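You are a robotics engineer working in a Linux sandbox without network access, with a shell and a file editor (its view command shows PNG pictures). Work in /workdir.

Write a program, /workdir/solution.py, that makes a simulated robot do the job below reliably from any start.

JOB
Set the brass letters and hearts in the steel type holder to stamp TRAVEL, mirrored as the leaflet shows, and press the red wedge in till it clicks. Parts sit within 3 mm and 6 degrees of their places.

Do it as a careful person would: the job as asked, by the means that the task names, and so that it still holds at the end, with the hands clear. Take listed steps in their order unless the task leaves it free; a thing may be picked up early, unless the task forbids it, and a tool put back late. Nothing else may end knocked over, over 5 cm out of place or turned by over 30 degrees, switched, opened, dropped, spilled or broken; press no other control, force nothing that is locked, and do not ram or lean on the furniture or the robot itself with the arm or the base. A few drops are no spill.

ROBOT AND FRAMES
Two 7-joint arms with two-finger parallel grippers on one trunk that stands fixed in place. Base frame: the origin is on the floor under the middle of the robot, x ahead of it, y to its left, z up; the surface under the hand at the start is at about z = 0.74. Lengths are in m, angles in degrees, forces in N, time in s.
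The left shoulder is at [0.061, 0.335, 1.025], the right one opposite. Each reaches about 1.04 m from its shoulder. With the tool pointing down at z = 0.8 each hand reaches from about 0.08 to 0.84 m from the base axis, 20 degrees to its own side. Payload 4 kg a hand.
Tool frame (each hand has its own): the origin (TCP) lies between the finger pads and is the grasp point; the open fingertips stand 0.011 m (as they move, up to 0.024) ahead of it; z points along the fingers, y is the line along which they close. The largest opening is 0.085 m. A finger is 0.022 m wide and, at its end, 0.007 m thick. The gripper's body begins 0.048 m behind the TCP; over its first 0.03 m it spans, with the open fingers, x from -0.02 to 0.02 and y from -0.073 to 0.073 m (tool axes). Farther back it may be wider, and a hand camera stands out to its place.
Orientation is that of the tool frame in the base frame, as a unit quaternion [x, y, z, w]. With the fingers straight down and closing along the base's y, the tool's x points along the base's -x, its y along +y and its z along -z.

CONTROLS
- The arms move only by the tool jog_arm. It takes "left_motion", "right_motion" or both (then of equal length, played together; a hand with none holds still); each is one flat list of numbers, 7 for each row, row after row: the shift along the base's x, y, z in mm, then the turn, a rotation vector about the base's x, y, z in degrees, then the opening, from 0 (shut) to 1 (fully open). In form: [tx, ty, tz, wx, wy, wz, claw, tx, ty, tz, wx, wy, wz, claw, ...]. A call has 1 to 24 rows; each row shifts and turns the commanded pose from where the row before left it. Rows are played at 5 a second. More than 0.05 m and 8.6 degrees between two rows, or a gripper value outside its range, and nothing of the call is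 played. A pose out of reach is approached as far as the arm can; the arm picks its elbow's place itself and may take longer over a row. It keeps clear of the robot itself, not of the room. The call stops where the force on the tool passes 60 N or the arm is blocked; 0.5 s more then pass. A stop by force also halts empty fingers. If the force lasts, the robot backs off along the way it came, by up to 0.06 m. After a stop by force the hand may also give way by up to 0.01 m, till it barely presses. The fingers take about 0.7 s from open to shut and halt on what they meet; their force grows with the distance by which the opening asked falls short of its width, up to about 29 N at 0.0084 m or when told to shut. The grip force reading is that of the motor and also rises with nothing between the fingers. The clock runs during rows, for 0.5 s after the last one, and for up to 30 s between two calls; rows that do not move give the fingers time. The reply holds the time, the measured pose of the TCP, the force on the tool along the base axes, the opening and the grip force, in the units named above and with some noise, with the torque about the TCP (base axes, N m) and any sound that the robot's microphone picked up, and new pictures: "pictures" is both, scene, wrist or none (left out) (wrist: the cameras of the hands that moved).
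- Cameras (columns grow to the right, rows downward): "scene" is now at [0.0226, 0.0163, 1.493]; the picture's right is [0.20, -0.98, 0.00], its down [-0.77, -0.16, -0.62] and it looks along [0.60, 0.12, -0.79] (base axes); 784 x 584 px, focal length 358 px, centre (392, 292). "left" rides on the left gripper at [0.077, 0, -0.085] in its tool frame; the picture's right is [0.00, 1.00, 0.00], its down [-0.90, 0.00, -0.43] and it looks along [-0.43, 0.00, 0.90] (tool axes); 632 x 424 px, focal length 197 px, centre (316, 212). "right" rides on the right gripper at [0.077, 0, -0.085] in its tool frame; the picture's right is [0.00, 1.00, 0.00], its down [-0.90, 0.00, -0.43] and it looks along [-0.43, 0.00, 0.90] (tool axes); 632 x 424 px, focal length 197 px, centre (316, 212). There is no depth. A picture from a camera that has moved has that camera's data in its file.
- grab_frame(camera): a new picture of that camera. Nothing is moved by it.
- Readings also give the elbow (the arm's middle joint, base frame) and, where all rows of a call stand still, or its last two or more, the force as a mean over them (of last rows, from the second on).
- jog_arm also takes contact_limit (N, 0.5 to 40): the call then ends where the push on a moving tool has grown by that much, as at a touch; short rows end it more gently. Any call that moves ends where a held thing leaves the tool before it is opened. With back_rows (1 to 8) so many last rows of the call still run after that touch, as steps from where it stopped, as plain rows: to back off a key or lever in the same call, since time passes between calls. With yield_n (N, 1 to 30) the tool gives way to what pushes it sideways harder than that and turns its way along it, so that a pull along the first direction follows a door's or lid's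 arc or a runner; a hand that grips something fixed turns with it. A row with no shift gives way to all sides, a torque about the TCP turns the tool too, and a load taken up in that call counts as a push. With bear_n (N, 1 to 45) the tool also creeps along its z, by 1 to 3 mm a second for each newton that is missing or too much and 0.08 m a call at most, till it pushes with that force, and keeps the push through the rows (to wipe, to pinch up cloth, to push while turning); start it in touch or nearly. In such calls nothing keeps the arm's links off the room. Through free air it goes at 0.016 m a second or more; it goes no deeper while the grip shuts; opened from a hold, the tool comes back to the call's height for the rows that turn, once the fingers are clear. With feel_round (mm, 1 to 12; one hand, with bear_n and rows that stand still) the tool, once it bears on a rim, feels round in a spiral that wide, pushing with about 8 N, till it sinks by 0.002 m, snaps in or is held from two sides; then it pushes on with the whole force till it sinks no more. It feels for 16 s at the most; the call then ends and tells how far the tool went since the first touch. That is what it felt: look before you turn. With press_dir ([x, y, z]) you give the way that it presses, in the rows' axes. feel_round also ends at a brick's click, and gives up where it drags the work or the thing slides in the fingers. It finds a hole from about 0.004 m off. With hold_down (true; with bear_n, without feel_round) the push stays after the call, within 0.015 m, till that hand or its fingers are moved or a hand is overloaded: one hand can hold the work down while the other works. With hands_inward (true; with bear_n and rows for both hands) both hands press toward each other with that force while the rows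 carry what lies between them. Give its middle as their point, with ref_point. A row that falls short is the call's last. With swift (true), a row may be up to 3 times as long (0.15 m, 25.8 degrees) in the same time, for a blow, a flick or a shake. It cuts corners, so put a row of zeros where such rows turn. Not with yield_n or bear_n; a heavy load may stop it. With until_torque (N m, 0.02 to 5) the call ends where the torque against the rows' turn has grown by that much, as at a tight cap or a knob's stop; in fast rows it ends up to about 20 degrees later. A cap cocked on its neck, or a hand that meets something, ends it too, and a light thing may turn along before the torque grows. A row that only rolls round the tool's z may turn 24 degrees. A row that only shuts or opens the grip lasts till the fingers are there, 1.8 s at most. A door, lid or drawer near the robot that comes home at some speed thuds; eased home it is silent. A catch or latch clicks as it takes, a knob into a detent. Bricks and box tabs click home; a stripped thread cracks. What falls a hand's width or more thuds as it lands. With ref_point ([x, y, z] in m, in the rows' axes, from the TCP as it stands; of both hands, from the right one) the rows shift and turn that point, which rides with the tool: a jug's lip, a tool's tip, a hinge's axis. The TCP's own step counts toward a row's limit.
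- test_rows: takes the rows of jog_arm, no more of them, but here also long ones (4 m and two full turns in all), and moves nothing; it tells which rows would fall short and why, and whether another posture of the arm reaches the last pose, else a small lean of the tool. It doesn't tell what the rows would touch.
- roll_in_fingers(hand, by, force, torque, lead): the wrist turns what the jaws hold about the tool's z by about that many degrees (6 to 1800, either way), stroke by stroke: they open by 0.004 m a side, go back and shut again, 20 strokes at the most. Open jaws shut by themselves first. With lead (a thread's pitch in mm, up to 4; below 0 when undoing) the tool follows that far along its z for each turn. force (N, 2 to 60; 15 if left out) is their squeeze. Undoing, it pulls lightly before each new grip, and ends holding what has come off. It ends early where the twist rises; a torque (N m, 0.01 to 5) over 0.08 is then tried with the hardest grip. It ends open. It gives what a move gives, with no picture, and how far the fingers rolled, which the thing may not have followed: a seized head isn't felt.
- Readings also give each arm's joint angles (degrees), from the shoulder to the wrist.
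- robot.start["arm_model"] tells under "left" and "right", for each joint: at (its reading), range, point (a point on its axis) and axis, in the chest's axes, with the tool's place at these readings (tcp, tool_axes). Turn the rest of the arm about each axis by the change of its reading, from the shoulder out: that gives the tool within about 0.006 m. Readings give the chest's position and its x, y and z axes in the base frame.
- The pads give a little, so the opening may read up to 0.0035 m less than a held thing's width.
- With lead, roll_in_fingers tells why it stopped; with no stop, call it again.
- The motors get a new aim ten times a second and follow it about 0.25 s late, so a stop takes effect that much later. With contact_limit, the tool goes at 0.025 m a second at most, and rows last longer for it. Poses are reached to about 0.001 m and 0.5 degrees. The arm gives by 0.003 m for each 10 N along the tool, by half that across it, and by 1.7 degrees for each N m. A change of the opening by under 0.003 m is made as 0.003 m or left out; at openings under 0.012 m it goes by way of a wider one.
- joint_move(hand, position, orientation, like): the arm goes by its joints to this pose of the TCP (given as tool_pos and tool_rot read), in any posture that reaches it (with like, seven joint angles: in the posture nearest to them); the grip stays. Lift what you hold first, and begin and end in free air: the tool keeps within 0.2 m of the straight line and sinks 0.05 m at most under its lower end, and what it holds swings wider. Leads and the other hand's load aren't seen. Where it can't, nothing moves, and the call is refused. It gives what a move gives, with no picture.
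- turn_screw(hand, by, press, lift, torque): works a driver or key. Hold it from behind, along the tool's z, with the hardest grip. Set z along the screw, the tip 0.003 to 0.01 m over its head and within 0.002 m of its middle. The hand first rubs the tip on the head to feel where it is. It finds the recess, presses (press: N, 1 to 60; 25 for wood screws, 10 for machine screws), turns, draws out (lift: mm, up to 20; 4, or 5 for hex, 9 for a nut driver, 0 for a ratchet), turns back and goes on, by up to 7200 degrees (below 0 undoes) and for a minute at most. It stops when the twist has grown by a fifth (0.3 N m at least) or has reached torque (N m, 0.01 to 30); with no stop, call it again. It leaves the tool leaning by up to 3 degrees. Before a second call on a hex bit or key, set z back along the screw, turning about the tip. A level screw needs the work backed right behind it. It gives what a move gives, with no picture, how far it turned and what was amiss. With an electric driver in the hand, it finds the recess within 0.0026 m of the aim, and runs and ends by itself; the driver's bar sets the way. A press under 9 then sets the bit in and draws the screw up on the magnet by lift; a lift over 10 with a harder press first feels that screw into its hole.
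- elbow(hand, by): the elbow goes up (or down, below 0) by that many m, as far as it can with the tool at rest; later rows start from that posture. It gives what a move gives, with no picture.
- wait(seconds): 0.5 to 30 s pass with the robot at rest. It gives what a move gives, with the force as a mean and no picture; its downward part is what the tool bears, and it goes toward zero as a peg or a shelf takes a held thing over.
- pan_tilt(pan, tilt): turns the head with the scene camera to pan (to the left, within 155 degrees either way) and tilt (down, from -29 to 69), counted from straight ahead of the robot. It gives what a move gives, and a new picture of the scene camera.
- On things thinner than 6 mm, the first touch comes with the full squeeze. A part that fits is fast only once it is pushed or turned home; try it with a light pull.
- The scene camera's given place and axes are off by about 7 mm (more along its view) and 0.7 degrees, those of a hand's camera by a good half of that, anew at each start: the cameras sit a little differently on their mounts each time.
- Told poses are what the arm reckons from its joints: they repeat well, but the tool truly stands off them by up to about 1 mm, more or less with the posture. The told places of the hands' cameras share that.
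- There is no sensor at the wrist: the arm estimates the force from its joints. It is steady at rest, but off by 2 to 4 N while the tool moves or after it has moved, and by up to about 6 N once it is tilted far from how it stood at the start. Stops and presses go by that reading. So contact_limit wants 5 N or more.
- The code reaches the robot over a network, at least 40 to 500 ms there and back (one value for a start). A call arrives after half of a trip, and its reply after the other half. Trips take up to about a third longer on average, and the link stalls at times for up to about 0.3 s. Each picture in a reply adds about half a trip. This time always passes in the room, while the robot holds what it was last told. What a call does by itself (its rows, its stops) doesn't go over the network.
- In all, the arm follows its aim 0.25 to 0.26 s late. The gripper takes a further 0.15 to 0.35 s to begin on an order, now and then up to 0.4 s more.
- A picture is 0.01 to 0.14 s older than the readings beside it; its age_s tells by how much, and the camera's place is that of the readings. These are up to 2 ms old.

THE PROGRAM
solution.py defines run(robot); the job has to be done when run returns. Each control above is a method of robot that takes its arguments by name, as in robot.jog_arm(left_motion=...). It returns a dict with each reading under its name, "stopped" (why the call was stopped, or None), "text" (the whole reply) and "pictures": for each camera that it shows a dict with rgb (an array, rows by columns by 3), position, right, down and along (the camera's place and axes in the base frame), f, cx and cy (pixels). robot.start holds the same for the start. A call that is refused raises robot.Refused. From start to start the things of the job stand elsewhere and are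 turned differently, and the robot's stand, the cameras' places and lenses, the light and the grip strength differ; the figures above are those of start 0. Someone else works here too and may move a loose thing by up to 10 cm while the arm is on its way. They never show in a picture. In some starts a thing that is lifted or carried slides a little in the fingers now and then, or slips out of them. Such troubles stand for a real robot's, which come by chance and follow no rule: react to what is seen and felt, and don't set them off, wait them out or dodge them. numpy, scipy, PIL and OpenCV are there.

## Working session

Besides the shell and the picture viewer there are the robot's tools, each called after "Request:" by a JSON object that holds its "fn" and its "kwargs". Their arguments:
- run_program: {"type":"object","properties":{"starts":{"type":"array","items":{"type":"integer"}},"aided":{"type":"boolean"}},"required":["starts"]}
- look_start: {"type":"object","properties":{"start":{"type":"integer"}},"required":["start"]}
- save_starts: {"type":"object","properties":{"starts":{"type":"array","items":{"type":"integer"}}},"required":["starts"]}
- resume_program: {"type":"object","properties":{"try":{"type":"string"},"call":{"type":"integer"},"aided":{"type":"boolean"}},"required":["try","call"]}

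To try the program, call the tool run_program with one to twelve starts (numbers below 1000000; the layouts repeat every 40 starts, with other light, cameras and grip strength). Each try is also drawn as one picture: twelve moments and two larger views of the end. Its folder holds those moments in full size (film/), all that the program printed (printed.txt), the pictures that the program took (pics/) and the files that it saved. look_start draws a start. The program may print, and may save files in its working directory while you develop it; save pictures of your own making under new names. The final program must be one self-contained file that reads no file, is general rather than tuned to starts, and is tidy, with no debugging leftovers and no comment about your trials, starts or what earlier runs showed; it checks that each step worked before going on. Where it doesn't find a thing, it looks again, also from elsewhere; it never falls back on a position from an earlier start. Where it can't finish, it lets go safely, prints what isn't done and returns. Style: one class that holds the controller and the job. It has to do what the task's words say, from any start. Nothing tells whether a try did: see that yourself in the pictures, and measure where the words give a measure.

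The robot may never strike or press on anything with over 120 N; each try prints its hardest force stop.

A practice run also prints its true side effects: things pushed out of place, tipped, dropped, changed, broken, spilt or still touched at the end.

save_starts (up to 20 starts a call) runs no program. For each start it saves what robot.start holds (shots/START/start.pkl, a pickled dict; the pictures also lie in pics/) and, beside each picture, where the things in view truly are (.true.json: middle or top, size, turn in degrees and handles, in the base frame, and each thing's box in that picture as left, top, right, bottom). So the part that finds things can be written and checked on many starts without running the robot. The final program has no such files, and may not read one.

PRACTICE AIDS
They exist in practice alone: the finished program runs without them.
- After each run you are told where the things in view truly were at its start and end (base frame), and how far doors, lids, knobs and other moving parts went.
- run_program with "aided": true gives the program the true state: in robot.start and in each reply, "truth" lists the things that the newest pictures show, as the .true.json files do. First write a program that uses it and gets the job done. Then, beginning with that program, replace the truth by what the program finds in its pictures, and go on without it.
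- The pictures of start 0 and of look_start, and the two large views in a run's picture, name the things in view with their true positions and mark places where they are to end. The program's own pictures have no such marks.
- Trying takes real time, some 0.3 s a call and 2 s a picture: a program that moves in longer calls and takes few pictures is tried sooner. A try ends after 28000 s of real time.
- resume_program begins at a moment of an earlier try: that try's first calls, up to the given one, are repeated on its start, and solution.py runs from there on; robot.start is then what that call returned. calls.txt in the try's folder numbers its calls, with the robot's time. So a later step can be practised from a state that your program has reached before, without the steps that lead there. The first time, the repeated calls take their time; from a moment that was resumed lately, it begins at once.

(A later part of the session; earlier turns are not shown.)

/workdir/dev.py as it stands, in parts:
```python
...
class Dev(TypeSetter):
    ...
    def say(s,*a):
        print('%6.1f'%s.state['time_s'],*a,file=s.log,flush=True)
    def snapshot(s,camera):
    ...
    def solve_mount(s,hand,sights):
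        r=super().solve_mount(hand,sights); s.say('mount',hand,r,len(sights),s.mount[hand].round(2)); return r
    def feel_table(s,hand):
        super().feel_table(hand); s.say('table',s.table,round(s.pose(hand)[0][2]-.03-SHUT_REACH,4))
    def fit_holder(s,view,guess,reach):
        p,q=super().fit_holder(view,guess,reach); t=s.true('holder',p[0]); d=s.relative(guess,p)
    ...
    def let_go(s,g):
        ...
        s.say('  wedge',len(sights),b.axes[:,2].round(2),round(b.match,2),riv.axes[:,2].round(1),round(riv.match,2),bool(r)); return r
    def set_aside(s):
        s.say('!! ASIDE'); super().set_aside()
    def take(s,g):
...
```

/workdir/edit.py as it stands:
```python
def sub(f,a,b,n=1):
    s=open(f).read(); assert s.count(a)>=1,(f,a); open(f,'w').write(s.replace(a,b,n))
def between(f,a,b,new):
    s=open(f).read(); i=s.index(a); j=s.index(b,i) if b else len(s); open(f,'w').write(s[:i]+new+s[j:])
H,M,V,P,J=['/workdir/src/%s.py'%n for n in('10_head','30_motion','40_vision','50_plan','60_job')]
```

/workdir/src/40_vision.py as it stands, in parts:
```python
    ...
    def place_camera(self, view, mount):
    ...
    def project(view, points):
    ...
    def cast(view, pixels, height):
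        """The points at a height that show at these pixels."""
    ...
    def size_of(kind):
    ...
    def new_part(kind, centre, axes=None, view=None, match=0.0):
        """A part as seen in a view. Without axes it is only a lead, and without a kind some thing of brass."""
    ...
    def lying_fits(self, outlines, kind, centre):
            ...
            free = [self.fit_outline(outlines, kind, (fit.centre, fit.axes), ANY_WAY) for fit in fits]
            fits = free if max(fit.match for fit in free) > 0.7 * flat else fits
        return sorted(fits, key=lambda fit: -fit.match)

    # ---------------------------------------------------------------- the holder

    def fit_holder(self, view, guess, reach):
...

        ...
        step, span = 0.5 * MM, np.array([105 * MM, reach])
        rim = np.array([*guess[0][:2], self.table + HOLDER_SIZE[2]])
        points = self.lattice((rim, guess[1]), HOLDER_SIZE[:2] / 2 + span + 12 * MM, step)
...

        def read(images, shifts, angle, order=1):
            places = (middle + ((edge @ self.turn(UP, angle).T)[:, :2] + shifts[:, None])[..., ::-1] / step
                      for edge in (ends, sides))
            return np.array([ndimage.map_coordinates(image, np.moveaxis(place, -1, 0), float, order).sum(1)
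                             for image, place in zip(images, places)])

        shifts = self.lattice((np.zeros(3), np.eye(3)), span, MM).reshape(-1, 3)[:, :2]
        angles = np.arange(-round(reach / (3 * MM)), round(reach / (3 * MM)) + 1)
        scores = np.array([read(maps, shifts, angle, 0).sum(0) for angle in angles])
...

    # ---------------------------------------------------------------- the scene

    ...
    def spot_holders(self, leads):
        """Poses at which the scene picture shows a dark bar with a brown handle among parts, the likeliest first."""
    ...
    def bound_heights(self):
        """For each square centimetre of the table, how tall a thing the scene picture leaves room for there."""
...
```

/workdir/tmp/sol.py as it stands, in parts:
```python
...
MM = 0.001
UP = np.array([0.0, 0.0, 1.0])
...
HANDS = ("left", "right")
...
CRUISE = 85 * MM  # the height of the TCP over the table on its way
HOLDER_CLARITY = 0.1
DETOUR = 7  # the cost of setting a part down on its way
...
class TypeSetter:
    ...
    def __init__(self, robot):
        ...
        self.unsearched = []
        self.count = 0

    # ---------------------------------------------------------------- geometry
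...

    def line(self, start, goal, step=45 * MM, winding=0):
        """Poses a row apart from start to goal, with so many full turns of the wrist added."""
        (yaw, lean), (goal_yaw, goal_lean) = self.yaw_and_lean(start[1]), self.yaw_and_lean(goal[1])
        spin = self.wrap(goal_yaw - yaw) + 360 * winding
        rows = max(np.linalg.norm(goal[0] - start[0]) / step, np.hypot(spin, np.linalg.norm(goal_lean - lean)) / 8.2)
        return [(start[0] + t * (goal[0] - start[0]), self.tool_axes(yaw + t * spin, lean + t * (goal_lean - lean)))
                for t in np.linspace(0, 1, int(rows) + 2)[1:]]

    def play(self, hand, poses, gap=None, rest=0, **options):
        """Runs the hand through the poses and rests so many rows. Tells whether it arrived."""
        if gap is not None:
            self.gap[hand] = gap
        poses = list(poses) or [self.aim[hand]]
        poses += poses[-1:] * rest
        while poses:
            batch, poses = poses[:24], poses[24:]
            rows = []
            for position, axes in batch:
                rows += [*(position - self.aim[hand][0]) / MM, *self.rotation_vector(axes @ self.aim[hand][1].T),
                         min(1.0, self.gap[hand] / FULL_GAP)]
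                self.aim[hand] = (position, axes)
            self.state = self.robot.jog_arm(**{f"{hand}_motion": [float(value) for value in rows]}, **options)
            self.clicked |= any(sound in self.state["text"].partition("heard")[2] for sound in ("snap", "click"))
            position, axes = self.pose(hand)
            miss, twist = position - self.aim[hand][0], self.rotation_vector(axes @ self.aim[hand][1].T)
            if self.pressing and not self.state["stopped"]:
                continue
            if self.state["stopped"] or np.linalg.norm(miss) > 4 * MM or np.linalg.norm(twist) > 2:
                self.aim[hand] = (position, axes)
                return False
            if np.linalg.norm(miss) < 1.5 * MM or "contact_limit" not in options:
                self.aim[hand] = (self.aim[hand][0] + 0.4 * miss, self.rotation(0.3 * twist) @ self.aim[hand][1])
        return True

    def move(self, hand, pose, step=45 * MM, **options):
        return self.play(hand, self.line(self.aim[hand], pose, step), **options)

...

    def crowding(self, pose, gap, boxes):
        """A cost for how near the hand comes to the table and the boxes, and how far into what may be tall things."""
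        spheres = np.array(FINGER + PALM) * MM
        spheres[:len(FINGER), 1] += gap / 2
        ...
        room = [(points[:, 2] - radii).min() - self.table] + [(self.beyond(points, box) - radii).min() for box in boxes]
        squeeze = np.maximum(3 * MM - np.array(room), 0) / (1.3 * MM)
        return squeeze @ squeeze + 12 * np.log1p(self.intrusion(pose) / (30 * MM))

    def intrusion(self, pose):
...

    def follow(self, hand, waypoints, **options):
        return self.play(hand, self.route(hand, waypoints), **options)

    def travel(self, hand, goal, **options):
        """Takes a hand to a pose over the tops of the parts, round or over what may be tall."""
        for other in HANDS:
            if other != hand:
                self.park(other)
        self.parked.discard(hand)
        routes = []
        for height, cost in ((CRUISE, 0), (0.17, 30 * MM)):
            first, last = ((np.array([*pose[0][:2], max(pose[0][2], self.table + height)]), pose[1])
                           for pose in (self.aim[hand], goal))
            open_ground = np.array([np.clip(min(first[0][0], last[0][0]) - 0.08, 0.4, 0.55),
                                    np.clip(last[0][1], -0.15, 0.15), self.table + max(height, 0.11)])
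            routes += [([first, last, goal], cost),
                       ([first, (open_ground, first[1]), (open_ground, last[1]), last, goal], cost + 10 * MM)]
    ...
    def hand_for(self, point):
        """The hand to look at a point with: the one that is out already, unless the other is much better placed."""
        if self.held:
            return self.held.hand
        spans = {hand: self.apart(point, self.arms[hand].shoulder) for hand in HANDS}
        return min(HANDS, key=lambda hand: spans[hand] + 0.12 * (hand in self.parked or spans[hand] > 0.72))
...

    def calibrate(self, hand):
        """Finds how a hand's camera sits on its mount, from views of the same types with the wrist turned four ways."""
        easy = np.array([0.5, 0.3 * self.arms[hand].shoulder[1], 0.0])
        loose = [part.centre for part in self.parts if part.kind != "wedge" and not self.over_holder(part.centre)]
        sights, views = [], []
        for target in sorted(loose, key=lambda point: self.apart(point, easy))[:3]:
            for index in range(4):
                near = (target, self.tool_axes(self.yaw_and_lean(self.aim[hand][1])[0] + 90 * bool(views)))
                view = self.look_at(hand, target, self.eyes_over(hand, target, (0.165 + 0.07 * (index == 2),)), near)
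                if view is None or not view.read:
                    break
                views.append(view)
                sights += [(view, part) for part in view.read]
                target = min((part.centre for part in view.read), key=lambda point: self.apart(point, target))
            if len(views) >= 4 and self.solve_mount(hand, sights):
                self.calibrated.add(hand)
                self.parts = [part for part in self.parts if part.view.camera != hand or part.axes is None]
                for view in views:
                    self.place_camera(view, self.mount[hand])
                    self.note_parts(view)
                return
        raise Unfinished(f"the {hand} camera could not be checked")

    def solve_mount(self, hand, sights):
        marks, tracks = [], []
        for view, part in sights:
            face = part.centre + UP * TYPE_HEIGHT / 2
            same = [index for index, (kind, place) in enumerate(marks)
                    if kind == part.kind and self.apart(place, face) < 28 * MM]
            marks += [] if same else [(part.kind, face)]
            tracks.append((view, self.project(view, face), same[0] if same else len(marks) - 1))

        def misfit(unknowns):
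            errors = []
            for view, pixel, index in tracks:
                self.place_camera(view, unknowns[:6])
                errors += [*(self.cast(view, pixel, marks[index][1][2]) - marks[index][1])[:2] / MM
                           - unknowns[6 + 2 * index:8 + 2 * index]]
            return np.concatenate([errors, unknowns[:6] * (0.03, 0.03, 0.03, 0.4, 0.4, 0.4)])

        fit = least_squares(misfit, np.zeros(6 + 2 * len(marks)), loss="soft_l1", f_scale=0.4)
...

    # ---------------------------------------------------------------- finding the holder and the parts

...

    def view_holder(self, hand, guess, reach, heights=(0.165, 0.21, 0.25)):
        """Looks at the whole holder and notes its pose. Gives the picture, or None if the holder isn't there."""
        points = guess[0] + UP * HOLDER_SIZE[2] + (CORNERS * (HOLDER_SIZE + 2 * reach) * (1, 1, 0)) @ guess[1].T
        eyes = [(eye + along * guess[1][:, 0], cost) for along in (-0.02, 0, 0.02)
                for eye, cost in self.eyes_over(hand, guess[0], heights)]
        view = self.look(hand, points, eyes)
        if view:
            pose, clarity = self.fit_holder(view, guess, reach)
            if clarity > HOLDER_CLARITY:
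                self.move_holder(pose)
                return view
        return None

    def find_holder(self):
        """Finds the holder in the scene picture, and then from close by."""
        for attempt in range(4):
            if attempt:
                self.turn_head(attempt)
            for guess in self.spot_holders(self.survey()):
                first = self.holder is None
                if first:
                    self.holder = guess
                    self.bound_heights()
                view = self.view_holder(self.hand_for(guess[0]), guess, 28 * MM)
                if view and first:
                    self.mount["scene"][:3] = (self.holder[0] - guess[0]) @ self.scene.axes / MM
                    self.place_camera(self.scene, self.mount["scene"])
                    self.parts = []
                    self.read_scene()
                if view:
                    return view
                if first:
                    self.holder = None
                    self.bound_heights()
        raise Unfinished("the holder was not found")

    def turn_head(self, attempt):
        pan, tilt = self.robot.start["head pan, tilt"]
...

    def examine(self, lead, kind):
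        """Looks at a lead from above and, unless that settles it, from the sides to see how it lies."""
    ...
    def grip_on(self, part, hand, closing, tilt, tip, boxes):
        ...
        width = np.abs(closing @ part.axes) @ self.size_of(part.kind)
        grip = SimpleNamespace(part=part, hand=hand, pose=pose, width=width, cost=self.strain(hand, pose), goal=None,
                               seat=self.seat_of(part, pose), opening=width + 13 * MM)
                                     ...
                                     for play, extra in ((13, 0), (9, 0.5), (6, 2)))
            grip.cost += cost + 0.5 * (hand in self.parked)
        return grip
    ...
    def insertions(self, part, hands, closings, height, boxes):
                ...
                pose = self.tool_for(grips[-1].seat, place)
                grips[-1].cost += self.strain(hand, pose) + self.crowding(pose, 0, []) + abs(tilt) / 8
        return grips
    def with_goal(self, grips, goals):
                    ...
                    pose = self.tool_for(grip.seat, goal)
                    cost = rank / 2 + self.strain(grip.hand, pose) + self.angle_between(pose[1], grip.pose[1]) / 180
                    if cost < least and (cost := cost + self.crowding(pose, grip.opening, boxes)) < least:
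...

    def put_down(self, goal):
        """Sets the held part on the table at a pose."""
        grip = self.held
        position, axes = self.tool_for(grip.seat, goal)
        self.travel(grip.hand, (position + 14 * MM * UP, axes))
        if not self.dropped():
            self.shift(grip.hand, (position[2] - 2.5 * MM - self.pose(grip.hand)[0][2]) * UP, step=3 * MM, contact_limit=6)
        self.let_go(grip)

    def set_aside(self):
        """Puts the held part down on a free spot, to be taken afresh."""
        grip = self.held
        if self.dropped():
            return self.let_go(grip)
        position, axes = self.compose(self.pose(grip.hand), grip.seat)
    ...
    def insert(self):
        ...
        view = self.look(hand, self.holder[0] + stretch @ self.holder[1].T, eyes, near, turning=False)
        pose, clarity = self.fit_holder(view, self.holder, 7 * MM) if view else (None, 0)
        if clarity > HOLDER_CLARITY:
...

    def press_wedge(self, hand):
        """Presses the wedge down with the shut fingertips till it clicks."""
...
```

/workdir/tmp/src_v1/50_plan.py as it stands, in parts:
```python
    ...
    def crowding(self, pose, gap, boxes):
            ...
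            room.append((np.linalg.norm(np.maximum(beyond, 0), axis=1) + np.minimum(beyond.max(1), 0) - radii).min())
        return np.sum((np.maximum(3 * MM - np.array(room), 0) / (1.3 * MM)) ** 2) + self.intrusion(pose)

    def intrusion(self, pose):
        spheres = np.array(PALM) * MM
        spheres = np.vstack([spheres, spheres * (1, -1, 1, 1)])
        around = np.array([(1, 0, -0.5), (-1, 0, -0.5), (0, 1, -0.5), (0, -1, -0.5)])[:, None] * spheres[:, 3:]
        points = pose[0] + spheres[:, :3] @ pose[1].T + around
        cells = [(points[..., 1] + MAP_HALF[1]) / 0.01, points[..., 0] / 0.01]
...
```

View /workdir/tmp/a.png

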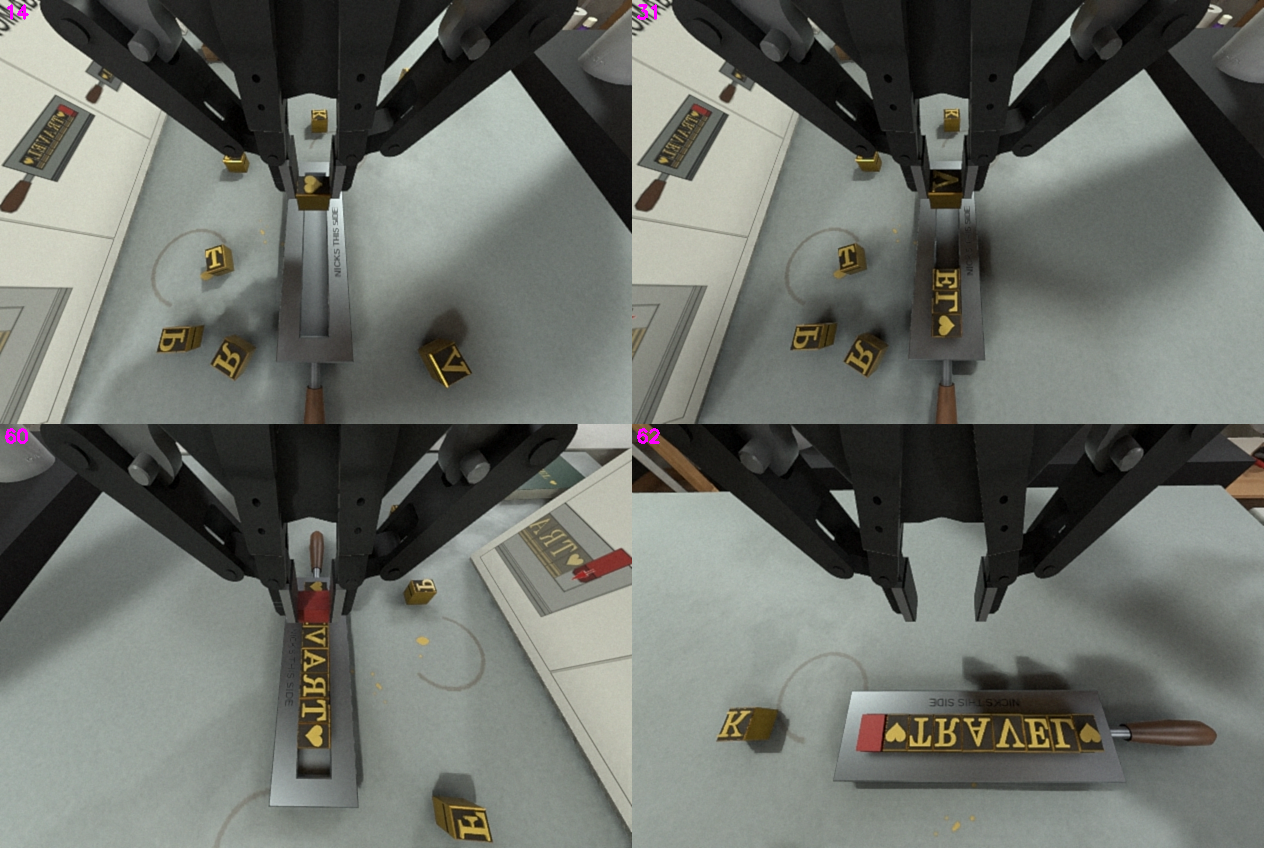

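```bash
cd /workdir; python - <<'EOF'
import pickle,numpy as np
V=pickle.load(open('runs/014_start2/views.pkl','rb'))
for i in range(26,33):
    print(i,[(p[0],p[1][:2].round(3).tolist(),p[2] is not None) for p in V[i]['parts'] if abs(p[1][0]-.56)<.03 and abs(p[1][1]-.05)<.1], [(t['name'][7:8],t['centre']) for t in V[i]['truth'] if 'letter l' in t['name']])
EOF
python sv.py 014_start2 full 27 28 29 30
```

```text
26 [('heart', [0.562, 0.101], True), ('L', [0.561, 0.083], True), (None, [0.561, 0.068], False)] [('l', [0.56, 0.085, 0.76])]
27 [('heart', [0.562, 0.101], True), ('E', [0.561, 0.068], True), ('L', [0.561, 0.085], True)] [('l', [0.56, 0.085, 0.76])]
28 [('E', [0.561, 0.068], True), ('L', [0.561, 0.085], True)] [('l', [0.56, 0.0, 0.821])]
29 [('E', [0.561, 0.07], True), ('L', [0.561, 0.087], True)] [('l', [0.46, 0.024, 0.752])]
30 [('E', [0.562, 0.066], True)] [('l', [0.46, 0.024, 0.752])]
31 [('E', [0.562, 0.066], True)] [('l', [0.46, 0.024, 0.752])]
32 [('E', [0.562, 0.066], True)] [('l', [0.561, 0.002, 0.821])]
```

View /workdir/tmp/a.png

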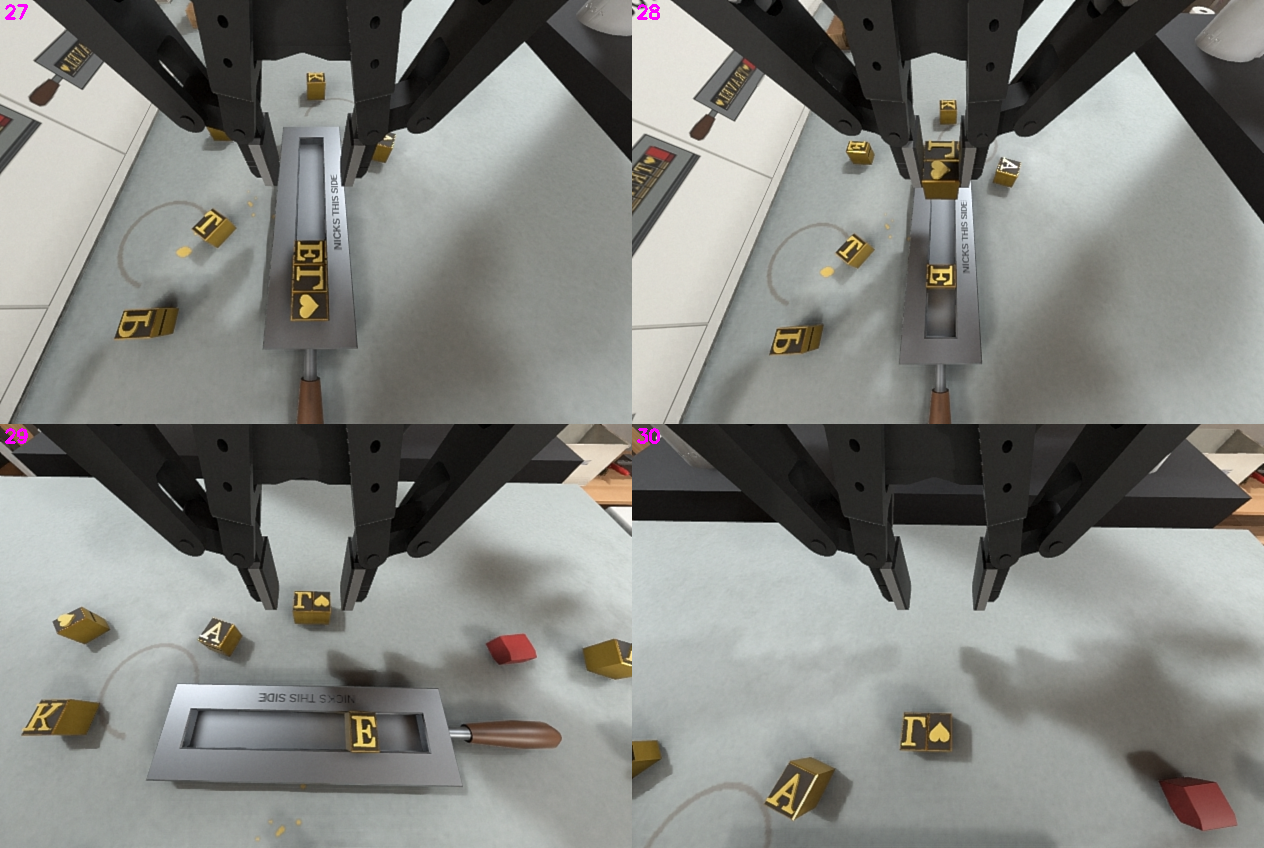

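```bash
cd /workdir; python - <<'EOF'
from edit import *
# holder fit
between(V,'    def fit_holder','        rim = np.array','''    def fit_holder(self, view, guess, span):
        """The holder's pose from the edges of its top, and how clear they are. span: how far to search along and across."""
        step = 0.5 * MM
''')
sub(V,'''        def read(images, shifts, angle, order=1):
            places = (middle + ((edge @ self.turn(UP, angle).T)[:, :2] + shifts[:, None])[..., ::-1] / step
                      for edge in (ends, sides))
            return np.array([ndimage.map_coordinates(image, np.moveaxis(place, -1, 0), float, order).sum(1)
                             for image, place in zip(images, places)])
''','''        def read(images, shifts, angle, order=1):
            total = 0
            for image, edge in zip(images, (ends, sides)):
                places = middle + ((edge @ self.turn(UP, angle).T)[:, :2] + shifts[:, None])[..., ::-1] / step
                total = total + ndimage.map_coordinates(image, np.moveaxis(places, -1, 0), float, order).sum(1)
            return total
''')
between(V,'        angles = np.arange(-round(reach','    # ---------------------------------------------------------------- the scene','''        angles = np.arange(-round(span[1] / (3 * MM)), round(span[1] / (3 * MM)) + 1)
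        scores = np.array([read(maps, shifts, angle, 0) for angle in angles])
        turn, shift = np.unravel_index(scores.argmax(), scores.shape)
        start = np.array([*shifts[shift] / MM, angles[turn]])
        best = minimize(lambda change: -read(maps, change[None, :2] * MM, change[2])[0], start, method="Nelder-Mead",
                        options={"initial_simplex": start + np.vstack([np.zeros(3), 0.5 * np.eye(3)]),
                                 "xatol": 0.02, "fatol": 0.01})
        seen = read([usable.astype(float)] * 2, best.x[None, :2] * MM, best.x[2])[0]
        origin = np.array([*rim[:2], self.table]) + guess[1][:, :2] @ best.x[:2] * MM
        return (origin, self.turn(UP, best.x[2]) @ guess[1]), -best.fun / max(seen, 70)

''')
sub(H,'HOLDER_CLARITY = 0.1','HOLDER_CLARITY = 0.085')
between(P,'    def view_holder','    def turn_head','''    def view_holder(self, hand, guess, reach, heights=(0.165, 0.21, 0.25)):
        """Looks at the whole holder and notes its pose. Gives the picture, or None if the holder isn't there."""
        for _ in range(3):
            points = guess[0] + UP * HOLDER_SIZE[2] + (CORNERS * (HOLDER_SIZE + 2 * reach) * (1, 1, 0)) @ guess[1].T
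            eyes = [(eye + along * guess[1][:, 0], cost) for along in (-0.02, 0, 0.02)
                    for eye, cost in self.eyes_over(hand, guess[0], heights)]
            view = self.look(hand, points, eyes)
            pose, clarity = self.fit_holder(view, guess, (0.1, reach)) if view else (None, 0)
            if clarity < HOLDER_CLARITY:
                break
            if np.all(np.abs(self.relative(guess, pose)[0]) < reach - MM):
                self.move_holder(pose)
                return view
            guess = pose
        return None

    def find_holder(self):
        """Finds the holder in the scene picture, and then from close by."""
        first = self.holder is None
        for attempt in range(4):
            if attempt:
                self.turn_head(attempt)
            for guess in self.spot_holders(self.survey()):
                if first:
                    self.holder = guess
                    self.bound_heights()
                view = self.view_holder(self.ready(self.hand_for(guess[0])), guess, 30 * MM)
                if view and first:
                    self.mount["scene"][:3] = (self.holder[0] - guess[0]) @ self.scene.axes / MM
                    self.place_camera(self.scene, self.mount["scene"])
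                    self.parts = self.known()
                    self.read_scene()
                if view:
                    return view
        raise Unfinished("the holder was not found")

''')
sub(J,'self.fit_holder(view, self.holder, 7 * MM)','self.fit_holder(view, self.holder, (7 * MM, 7 * MM))')
# calibration
between(P,'    def calibrate','    # ---------------------------------------------------------------- finding the holder','''    def calibrate(self, hand):
        """Finds how a hand's camera sits on its mount, from views of the same types with the wrist turned round."""
        easy = np.array([0.5, 0.3 * self.arms[hand].shoulder[1], 0.0])
        loose = [part.centre for part in self.parts if part.kind != "wedge" and not self.over_holder(part.centre)]
        views = []
        for target in sorted(loose, key=lambda point: self.apart(point, easy))[:5]:
            yaw = self.yaw_and_lean(self.aim[hand][1])[0]
            sense = self.arms[hand].sense * (1 if self.state[f"{hand}_joint angles"][6] > 0 else -1)
            for turn, aside, height in ((0, 0, 0.165), (90, 0.07, 0.165), (180, 0, 0.23), (180, -0.07, 0.165),
                                        (270, 0, 0.165)):
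                near = (target, self.tool_axes(yaw + sense * turn))
                view = self.look_at(hand, target, self.eyes_over(hand, target + aside * near[1][:, 1], (height,)), near)
                if view and view.read:
                    views.append(view)
                    target = min((part.centre for part in view.read), key=lambda point: self.apart(point, target))
                elif turn == 0:
                    break
            if len(views) >= 4 and self.solve_mount(hand, views):
                self.calibrated.add(hand)
                self.parts = [part for part in self.parts if part.view.camera != hand or part.axes is None]
                for view in views:
                    self.place_camera(view, self.mount[hand])
                    self.note_parts(view)
                return
        raise Unfinished(f"the {hand} camera could not be checked")

    def solve_mount(self, hand, views):
        """Sets the mount that makes the views agree on the places of the types. Tells whether there is one."""
        marks, tracks = [], []
        for view in views:
            self.place_camera(view, self.mount[hand])
            for part in view.read:
                face = part.centre + UP * TYPE_HEIGHT / 2
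                same = [index for index, (kind, place) in enumerate(marks)
                        if kind == part.kind and self.apart(place, face) < 28 * MM]
                marks += [] if same else [(part.kind, face)]
                tracks.append((view, self.project(view, face), same[0] if same else len(marks) - 1))

        def misfit(unknowns):
            errors = []
            for view, pixel, index in tracks:
                self.place_camera(view, unknowns[:6])
                errors += [*(self.cast(view, pixel, marks[index][1][2]) - marks[index][1])[:2] / MM
                           - unknowns[6 + 2 * index:8 + 2 * index]]
            return np.concatenate([errors, unknowns[:6] * (0.03, 0.03, 0.03, 0.4, 0.4, 0.4)])

        fit = least_squares(misfit, np.zeros(6 + 2 * len(marks)), loss="soft_l1", f_scale=0.4)
        sound = len(tracks) - len(marks) >= 5 and np.percentile(np.abs(fit.fun[:-6]), 85) < 0.6
        if sound:
            self.mount[hand] = fit.x[:6]
        return sound

    def ready(self, hand):
        """The hand, once its camera has been checked."""
        if not self.calibrated:
            self.feel_table(hand)
        if hand not in self.calibrated:
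            self.calibrate(hand)
        return hand

''')
sub(P,'''        if self.held:
            return self.held.hand
        spans''','''        spans''')
# grips
sub(P,'''    def crowding(self, pose, gap, boxes):
        """A cost for how near the hand comes to the table and the boxes, and how far into what may be tall things."""
''','''    def crowding(self, pose, gap, boxes):
        """A cost for how near the hand comes to the table and the boxes."""
''')
sub(P,'''        squeeze = np.maximum(3 * MM - np.array(room), 0) / (1.3 * MM)
        return squeeze @ squeeze + 12 * np.log1p(self.intrusion(pose) / (30 * MM))
''','''        return np.sum((np.maximum(3 * MM - np.array(room), 0) / (1.3 * MM)) ** 2)

    def burden(self, hand, pose):
        """A cost for how awkward a pose is, and how far it takes the hand into what may be tall things."""
        strain = self.strain(hand, pose)
        return strain + 12 * np.log1p(self.intrusion(pose) / (30 * MM)) if np.isfinite(strain) else strain
''')
sub(P,'width=width, cost=self.strain(hand, pose), goal=None','width=width, cost=self.burden(hand, pose), goal=None')
sub(P,'grip.cost += cost + 0.5 * (hand in self.parked)','grip.cost += cost + 0.5 * self.crowding(pose, width - 6 * MM, boxes) + 0.5 * (hand in self.parked)')
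sub(P,'self.strain(hand, pose) + self.crowding(pose, 0, []) + abs(tilt) / 8','self.burden(hand, pose) + abs(tilt) / 8')
sub(P,'cost = rank / 2 + self.strain(grip.hand, pose)','cost = rank / 2 + self.burden(grip.hand, pose)')
# line
between(P,'        self.count = 0\n        for (part, centre, axes), kind','    def examine','''        right = [part.kind == kind and self.angle_between(axes, np.eye(3)) < 12 and abs(centre[1]) < 3.5 * MM
                 for (part, centre, axes), kind in zip(self.in_line(), LINE)]
        self.count = (right + [False]).index(False)
        return view

''')
sub(V,'''            fits = free if max(fit.match for fit in free) > 0.7 * flat else fits
''','''            fits = [self.laid_flat(fit) for fit in free] if max(fit.match for fit in free) > 0.7 * flat else fits
''')
sub(V,'''    # ---------------------------------------------------------------- the holder
''','''    def laid_flat(self, part):
        """The part, set level where it hardly leans, and on the table where it is that near."""
        index = np.abs(part.axes[2]).argmax()
        normal = part.axes[:, index] * np.sign(part.axes[2, index])
        if normal[2] > 0.99:
            part.axes = Rotation.from_rotvec(np.cross(normal, UP)).as_matrix() @ part.axes
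            resting = self.table + self.size_of(part.kind)[index] / 2
            part.centre[2] = resting if part.centre[2] < resting + 3.5 * MM else part.centre[2]
        return part

    # ---------------------------------------------------------------- the holder
''')
# motion
between(M,'    def line(self','    def move(self','''    def line(self, start, goal, step=45 * MM, winding=0):
        """Poses a row apart from start to goal, with so many full turns of the wrist added."""
        (yaw, lean), (goal_yaw, goal_lean) = self.yaw_and_lean(start[1]), self.yaw_and_lean(goal[1])
        spin = self.wrap(goal_yaw - yaw) + 360 * winding
        for rows in itertools.count(int(max(np.linalg.norm(goal[0] - start[0]) / step, abs(spin) / 8.3)) + 1):
            poses = [(start[0] + t * (goal[0] - start[0]), self.tool_axes(yaw + t * spin, lean + t * (goal_lean - lean)))
                     for t in np.linspace(0, 1, rows + 1)]
            if all(self.angle_between(before[1], after[1]) < 8.4 for before, after in zip(poses, poses[1:])):
                return poses[1:]

    def play(self, hand, poses, gap=None, rest=0, **options):
        """Runs the hand through the poses and rests so many rows. Tells whether it arrived."""
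        if gap is not None:
            self.gap[hand] = gap
        poses = list(poses) or [self.aim[hand]]
        poses += poses[-1:] * rest
        while poses:
            batch, poses = poses[:24], poses[24:]
            rows = []
            for position, axes in batch:
                rows += [*(position - self.aim[hand][0]) / MM, *self.rotation_vector(axes @ self.aim[hand][1].T),
                         min(1.0, self.gap[hand] / FULL_GAP)]
                self.aim[hand] = (position, axes)
            self.state = self.robot.jog_arm(**{f"{hand}_motion": [float(value) for value in rows]}, **options)
            self.clicked |= any(sound in self.state["text"].partition("heard")[2] for sound in ("snap", "click"))
            position, axes = self.pose(hand)
            miss, twist = position - self.aim[hand][0], self.rotation_vector(axes @ self.aim[hand][1].T)
            astray = np.linalg.norm(miss) > 4 * MM or np.linalg.norm(twist) > 2
            if self.state["stopped"] or astray and not self.pressing:
                self.aim[hand] = (position, axes)
                return False
        if not self.pressing and (np.linalg.norm(miss) < 1.5 * MM or "contact_limit" not in options):
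            self.aim[hand] = (self.aim[hand][0] + 0.4 * miss, self.rotation(0.3 * twist) @ self.aim[hand][1])
        return True

''')
sub(P,'''    def follow(self, hand, waypoints, **options):
        return self.play(hand, self.route(hand, waypoints), **options)
''','''    def follow(self, hand, waypoints, **options):
        """Goes through the waypoints. Where the wrist runs into its stop, it is turned back for another try."""
        for _ in range(3):
            if self.play(hand, self.route(hand, waypoints), **options):
                return True
            roll = self.state[f"{hand}_joint angles"][6]
            if self.state["stopped"] or abs(roll) < 170:
                break
            position, axes = self.aim[hand]
            position = np.array([*position[:2], max(position[2], self.table + CRUISE)])
            yaw = self.yaw_and_lean(axes)[0] + 100 * np.sign(roll) * self.arms[hand].sense
            self.move(hand, (position, axes))
            self.move(hand, (position, self.tool_axes(yaw)))
            waypoints = waypoints[-2:]
        return False
''')
between(J,'    def put_down','    def set_aside','''    def put_down(self, goal):
        """Sets the held part on the table at a pose, or turned from it if the arm doesn't get there."""
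        grip = self.held
        for turn in (0, 40, -40, 90, -90, 180):
            position, axes = self.tool_for(grip.seat, (goal[0], self.turn(UP, turn) @ goal[1]))
            if turn and self.burden(grip.hand, (position, axes)) + self.crowding((position, axes), 0, self.boxes()) > 8:
                continue
            if self.travel(grip.hand, (position + 14 * MM * UP, axes)) or self.dropped():
                break
        if not self.dropped():
            self.shift(grip.hand, (position[2] - 2.5 * MM - self.pose(grip.hand)[0][2]) * UP, step=3 * MM, contact_limit=6)
        self.let_go(grip)

''')
between(J,'    def press_wedge',None,'''    def point_at(self, hand, tip):
        """Brings the shut fingertips, pointing down and set along the line, to a point. Gives the hand, or None."""
        options = []
        for other, sign, tilt in itertools.product(sorted(self.calibrated), (1, -1), (0, 5, -5, 10, -10)):
            closing = sign * self.holder[1][:, 1]
            axes = self.turn(closing, tilt) @ np.array([np.cross(closing, -UP), closing, -UP]).T
            pose = (tip - SHUT_REACH * axes[:, 2], axes)
            cost = self.burden(other, pose) + abs(tilt) / 3 + (other != hand)
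            options.append((cost + self.angle_between(axes, self.aim[other][1]) / 180, other, pose))
        _, hand, pose = min(options, key=lambda option: option[0])
        if not self.travel(hand, pose, gap=0.0):
            return None
        self.settle(hand, pose)
        return hand

    def close_up(self, hand):
        """Pushes the line up to the handle's end if there is a gap in it. Tells whether it did."""
        if self.count == 0 or len(self.in_line()) > self.count:
            return False
        part, centre, _ = self.in_line()[-1]
        slack = centre[0] - self.place_of(self.count - 1)[0][0]
        behind = centre[0] + self.size_of(part.kind)[0] / 2 + FINGER_HALF_WIDTH + 4 * MM
        tip = self.holder[0] + self.holder[1] @ (behind, 0, HOLDER_SIZE[2] + 4 * MM)
        if slack < 1.8 * MM or any(lead.axes is None and self.over_holder(lead.centre) for lead in self.parts):
            return False
        hand = self.point_at(hand, tip + 18 * MM * UP)
        if hand:
            if self.shift(hand, -18 * MM * UP, step=4 * MM, contact_limit=6):
                self.shift(hand, -(slack + 5 * MM) * self.holder[1][:, 0], step=2 * MM, rest=1)
                self.shift(hand, 4 * MM * self.holder[1][:, 0])
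            self.shift(hand, 25 * MM * UP)
        return True

    def press_wedge(self, hand):
        """Presses the wedge down with the shut fingertips till it clicks."""
        place = self.compose(self.holder, self.place_of(len(LINE)))[0]
        hand = self.point_at(hand, place + 5 * MM * self.holder[1][:, 0] + UP * (WEDGE_SIZE[2] / 2 + 14 * MM))
        if hand:
            above = self.aim[hand]
            self.shift(hand, -16 * MM * UP, step=2 * MM, contact_limit=6)
            self.pressing = True
            for _ in range(20):
                if self.clicked or self.force(hand)[2] > 53 or not self.shift(hand, -2.5 * MM * UP, rest=2):
                    break
                self.report("press", above[0])
            self.move(hand, above, step=8 * MM)
            self.pressing = False

    # ---------------------------------------------------------------- the job

    def advance(self):
        """Makes one move with the part that is next in turn."""
        part = self.find(self.wanted())
        plan = self.plan(part)
        if plan is None:
            raise Unfinished(f"no hand can take the {part.kind}")
        part = self.confirm(part, plan)
        plan = part and self.plan(part, [plan.hand])
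        self.report("plan", plan)
        if not plan or not self.take(plan):
            return
        if plan.goal:
            self.put_down(plan.goal)
            return
        self.clicked = False
        self.insert()
        view = self.read_line(plan.hand)
        self.report("line", view)
        if self.close_up(plan.hand):
            self.report("line", self.read_line(plan.hand))
        elif part.kind == "wedge":
            place = self.compose(self.holder, self.place_of(len(LINE)))
            if self.shows(view, self.new_part("wedge", place[0] + UP * WEDGE_SIZE[2] / 2)):
                self.press_wedge(plan.hand)
                self.report("line", self.read_line(plan.hand))

    def report(self, what, value):
        pass

    def run(self):
        try:
            self.find_holder()
            for _ in range(60):
                self.advance()
                if self.clicked and self.count == len(LINE):
                    print("TRAVEL is set, and the wedge has clicked.")
                    break
        except (Unfinished, self.robot.Refused) as trouble:
            print(f"Not finished: {trouble}.")
            if self.held:
                self.set_aside()
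        for hand in HANDS:
            self.park(hand)


def run(robot):
    TypeSetter(robot).run()
''')
s=open('dev.py').read()
s=s.replace("def fit_holder(s,view,guess,reach):","def close_up(s,hand):\n        r=super().close_up(hand)\n        if r: s.say('!! CLOSED UP')\n        return r\n    def fit_holder(s,view,guess,reach):")
s=s.replace("len(sights),s.mount","sum(len(v.read) for v in sights),s.mount").replace(">130",">170")
s=s.replace("print('%6.1f'%s.state['time_s'],*a,file=s.log,flush=True)","print(('%6.1f '%s.state['time_s']+' '.join(map(str,a))).replace('np.float64',''),file=s.log,flush=True)")
open('dev.py','w').write(s)
EOF
cat > lg.sh <<'EOF'
#!/bin/bash
# lg.sh RUNPREFIX : digest of notable log lines
for d in runs/$1*; do echo "== $d: $(cat $d/printed.txt | tr '\n' ' ' | cut -c1-200)"; grep -E "!!|mount|Trace|Error|goal| type | wedge [3-9]|q 0\.0" $d/log.txt | grep -v "heard: snap" | cut -c1-${2:-150}; grep LINE $d/log.txt | tail -1 | cut -c1-200; done
EOF
chmod +x lg.sh; python build.py dev.py; grep -n "sense" src/*.py
```

```text
1508 lines
src/30_motion.py:81:        """Shoulder, link lengths and the sense of the last joint of each arm."""
src/30_motion.py:90:                sense=np.sign(np.dot(model["axis"][6], model["tool_axes"][2])))
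src/30_motion.py:108:        return length / (arm.upper + arm.fore), np.degrees(np.arccos(local[2])), -arm.sense * self.heading(local)
src/30_motion.py:172:        return self.line(start, goal, step, excess * self.arms[hand].sense) if excess else poses
src/50_plan.py:86:            yaw = self.yaw_and_lean(axes)[0] + 100 * np.sign(roll) * self.arms[hand].sense
src/50_plan.py:238:            sense = self.arms[hand].sense * (1 if self.state[f"{hand}_joint angles"][6] > 0 else -1)
src/50_plan.py:241:                near = (target, self.tool_axes(yaw + sense * turn))
```

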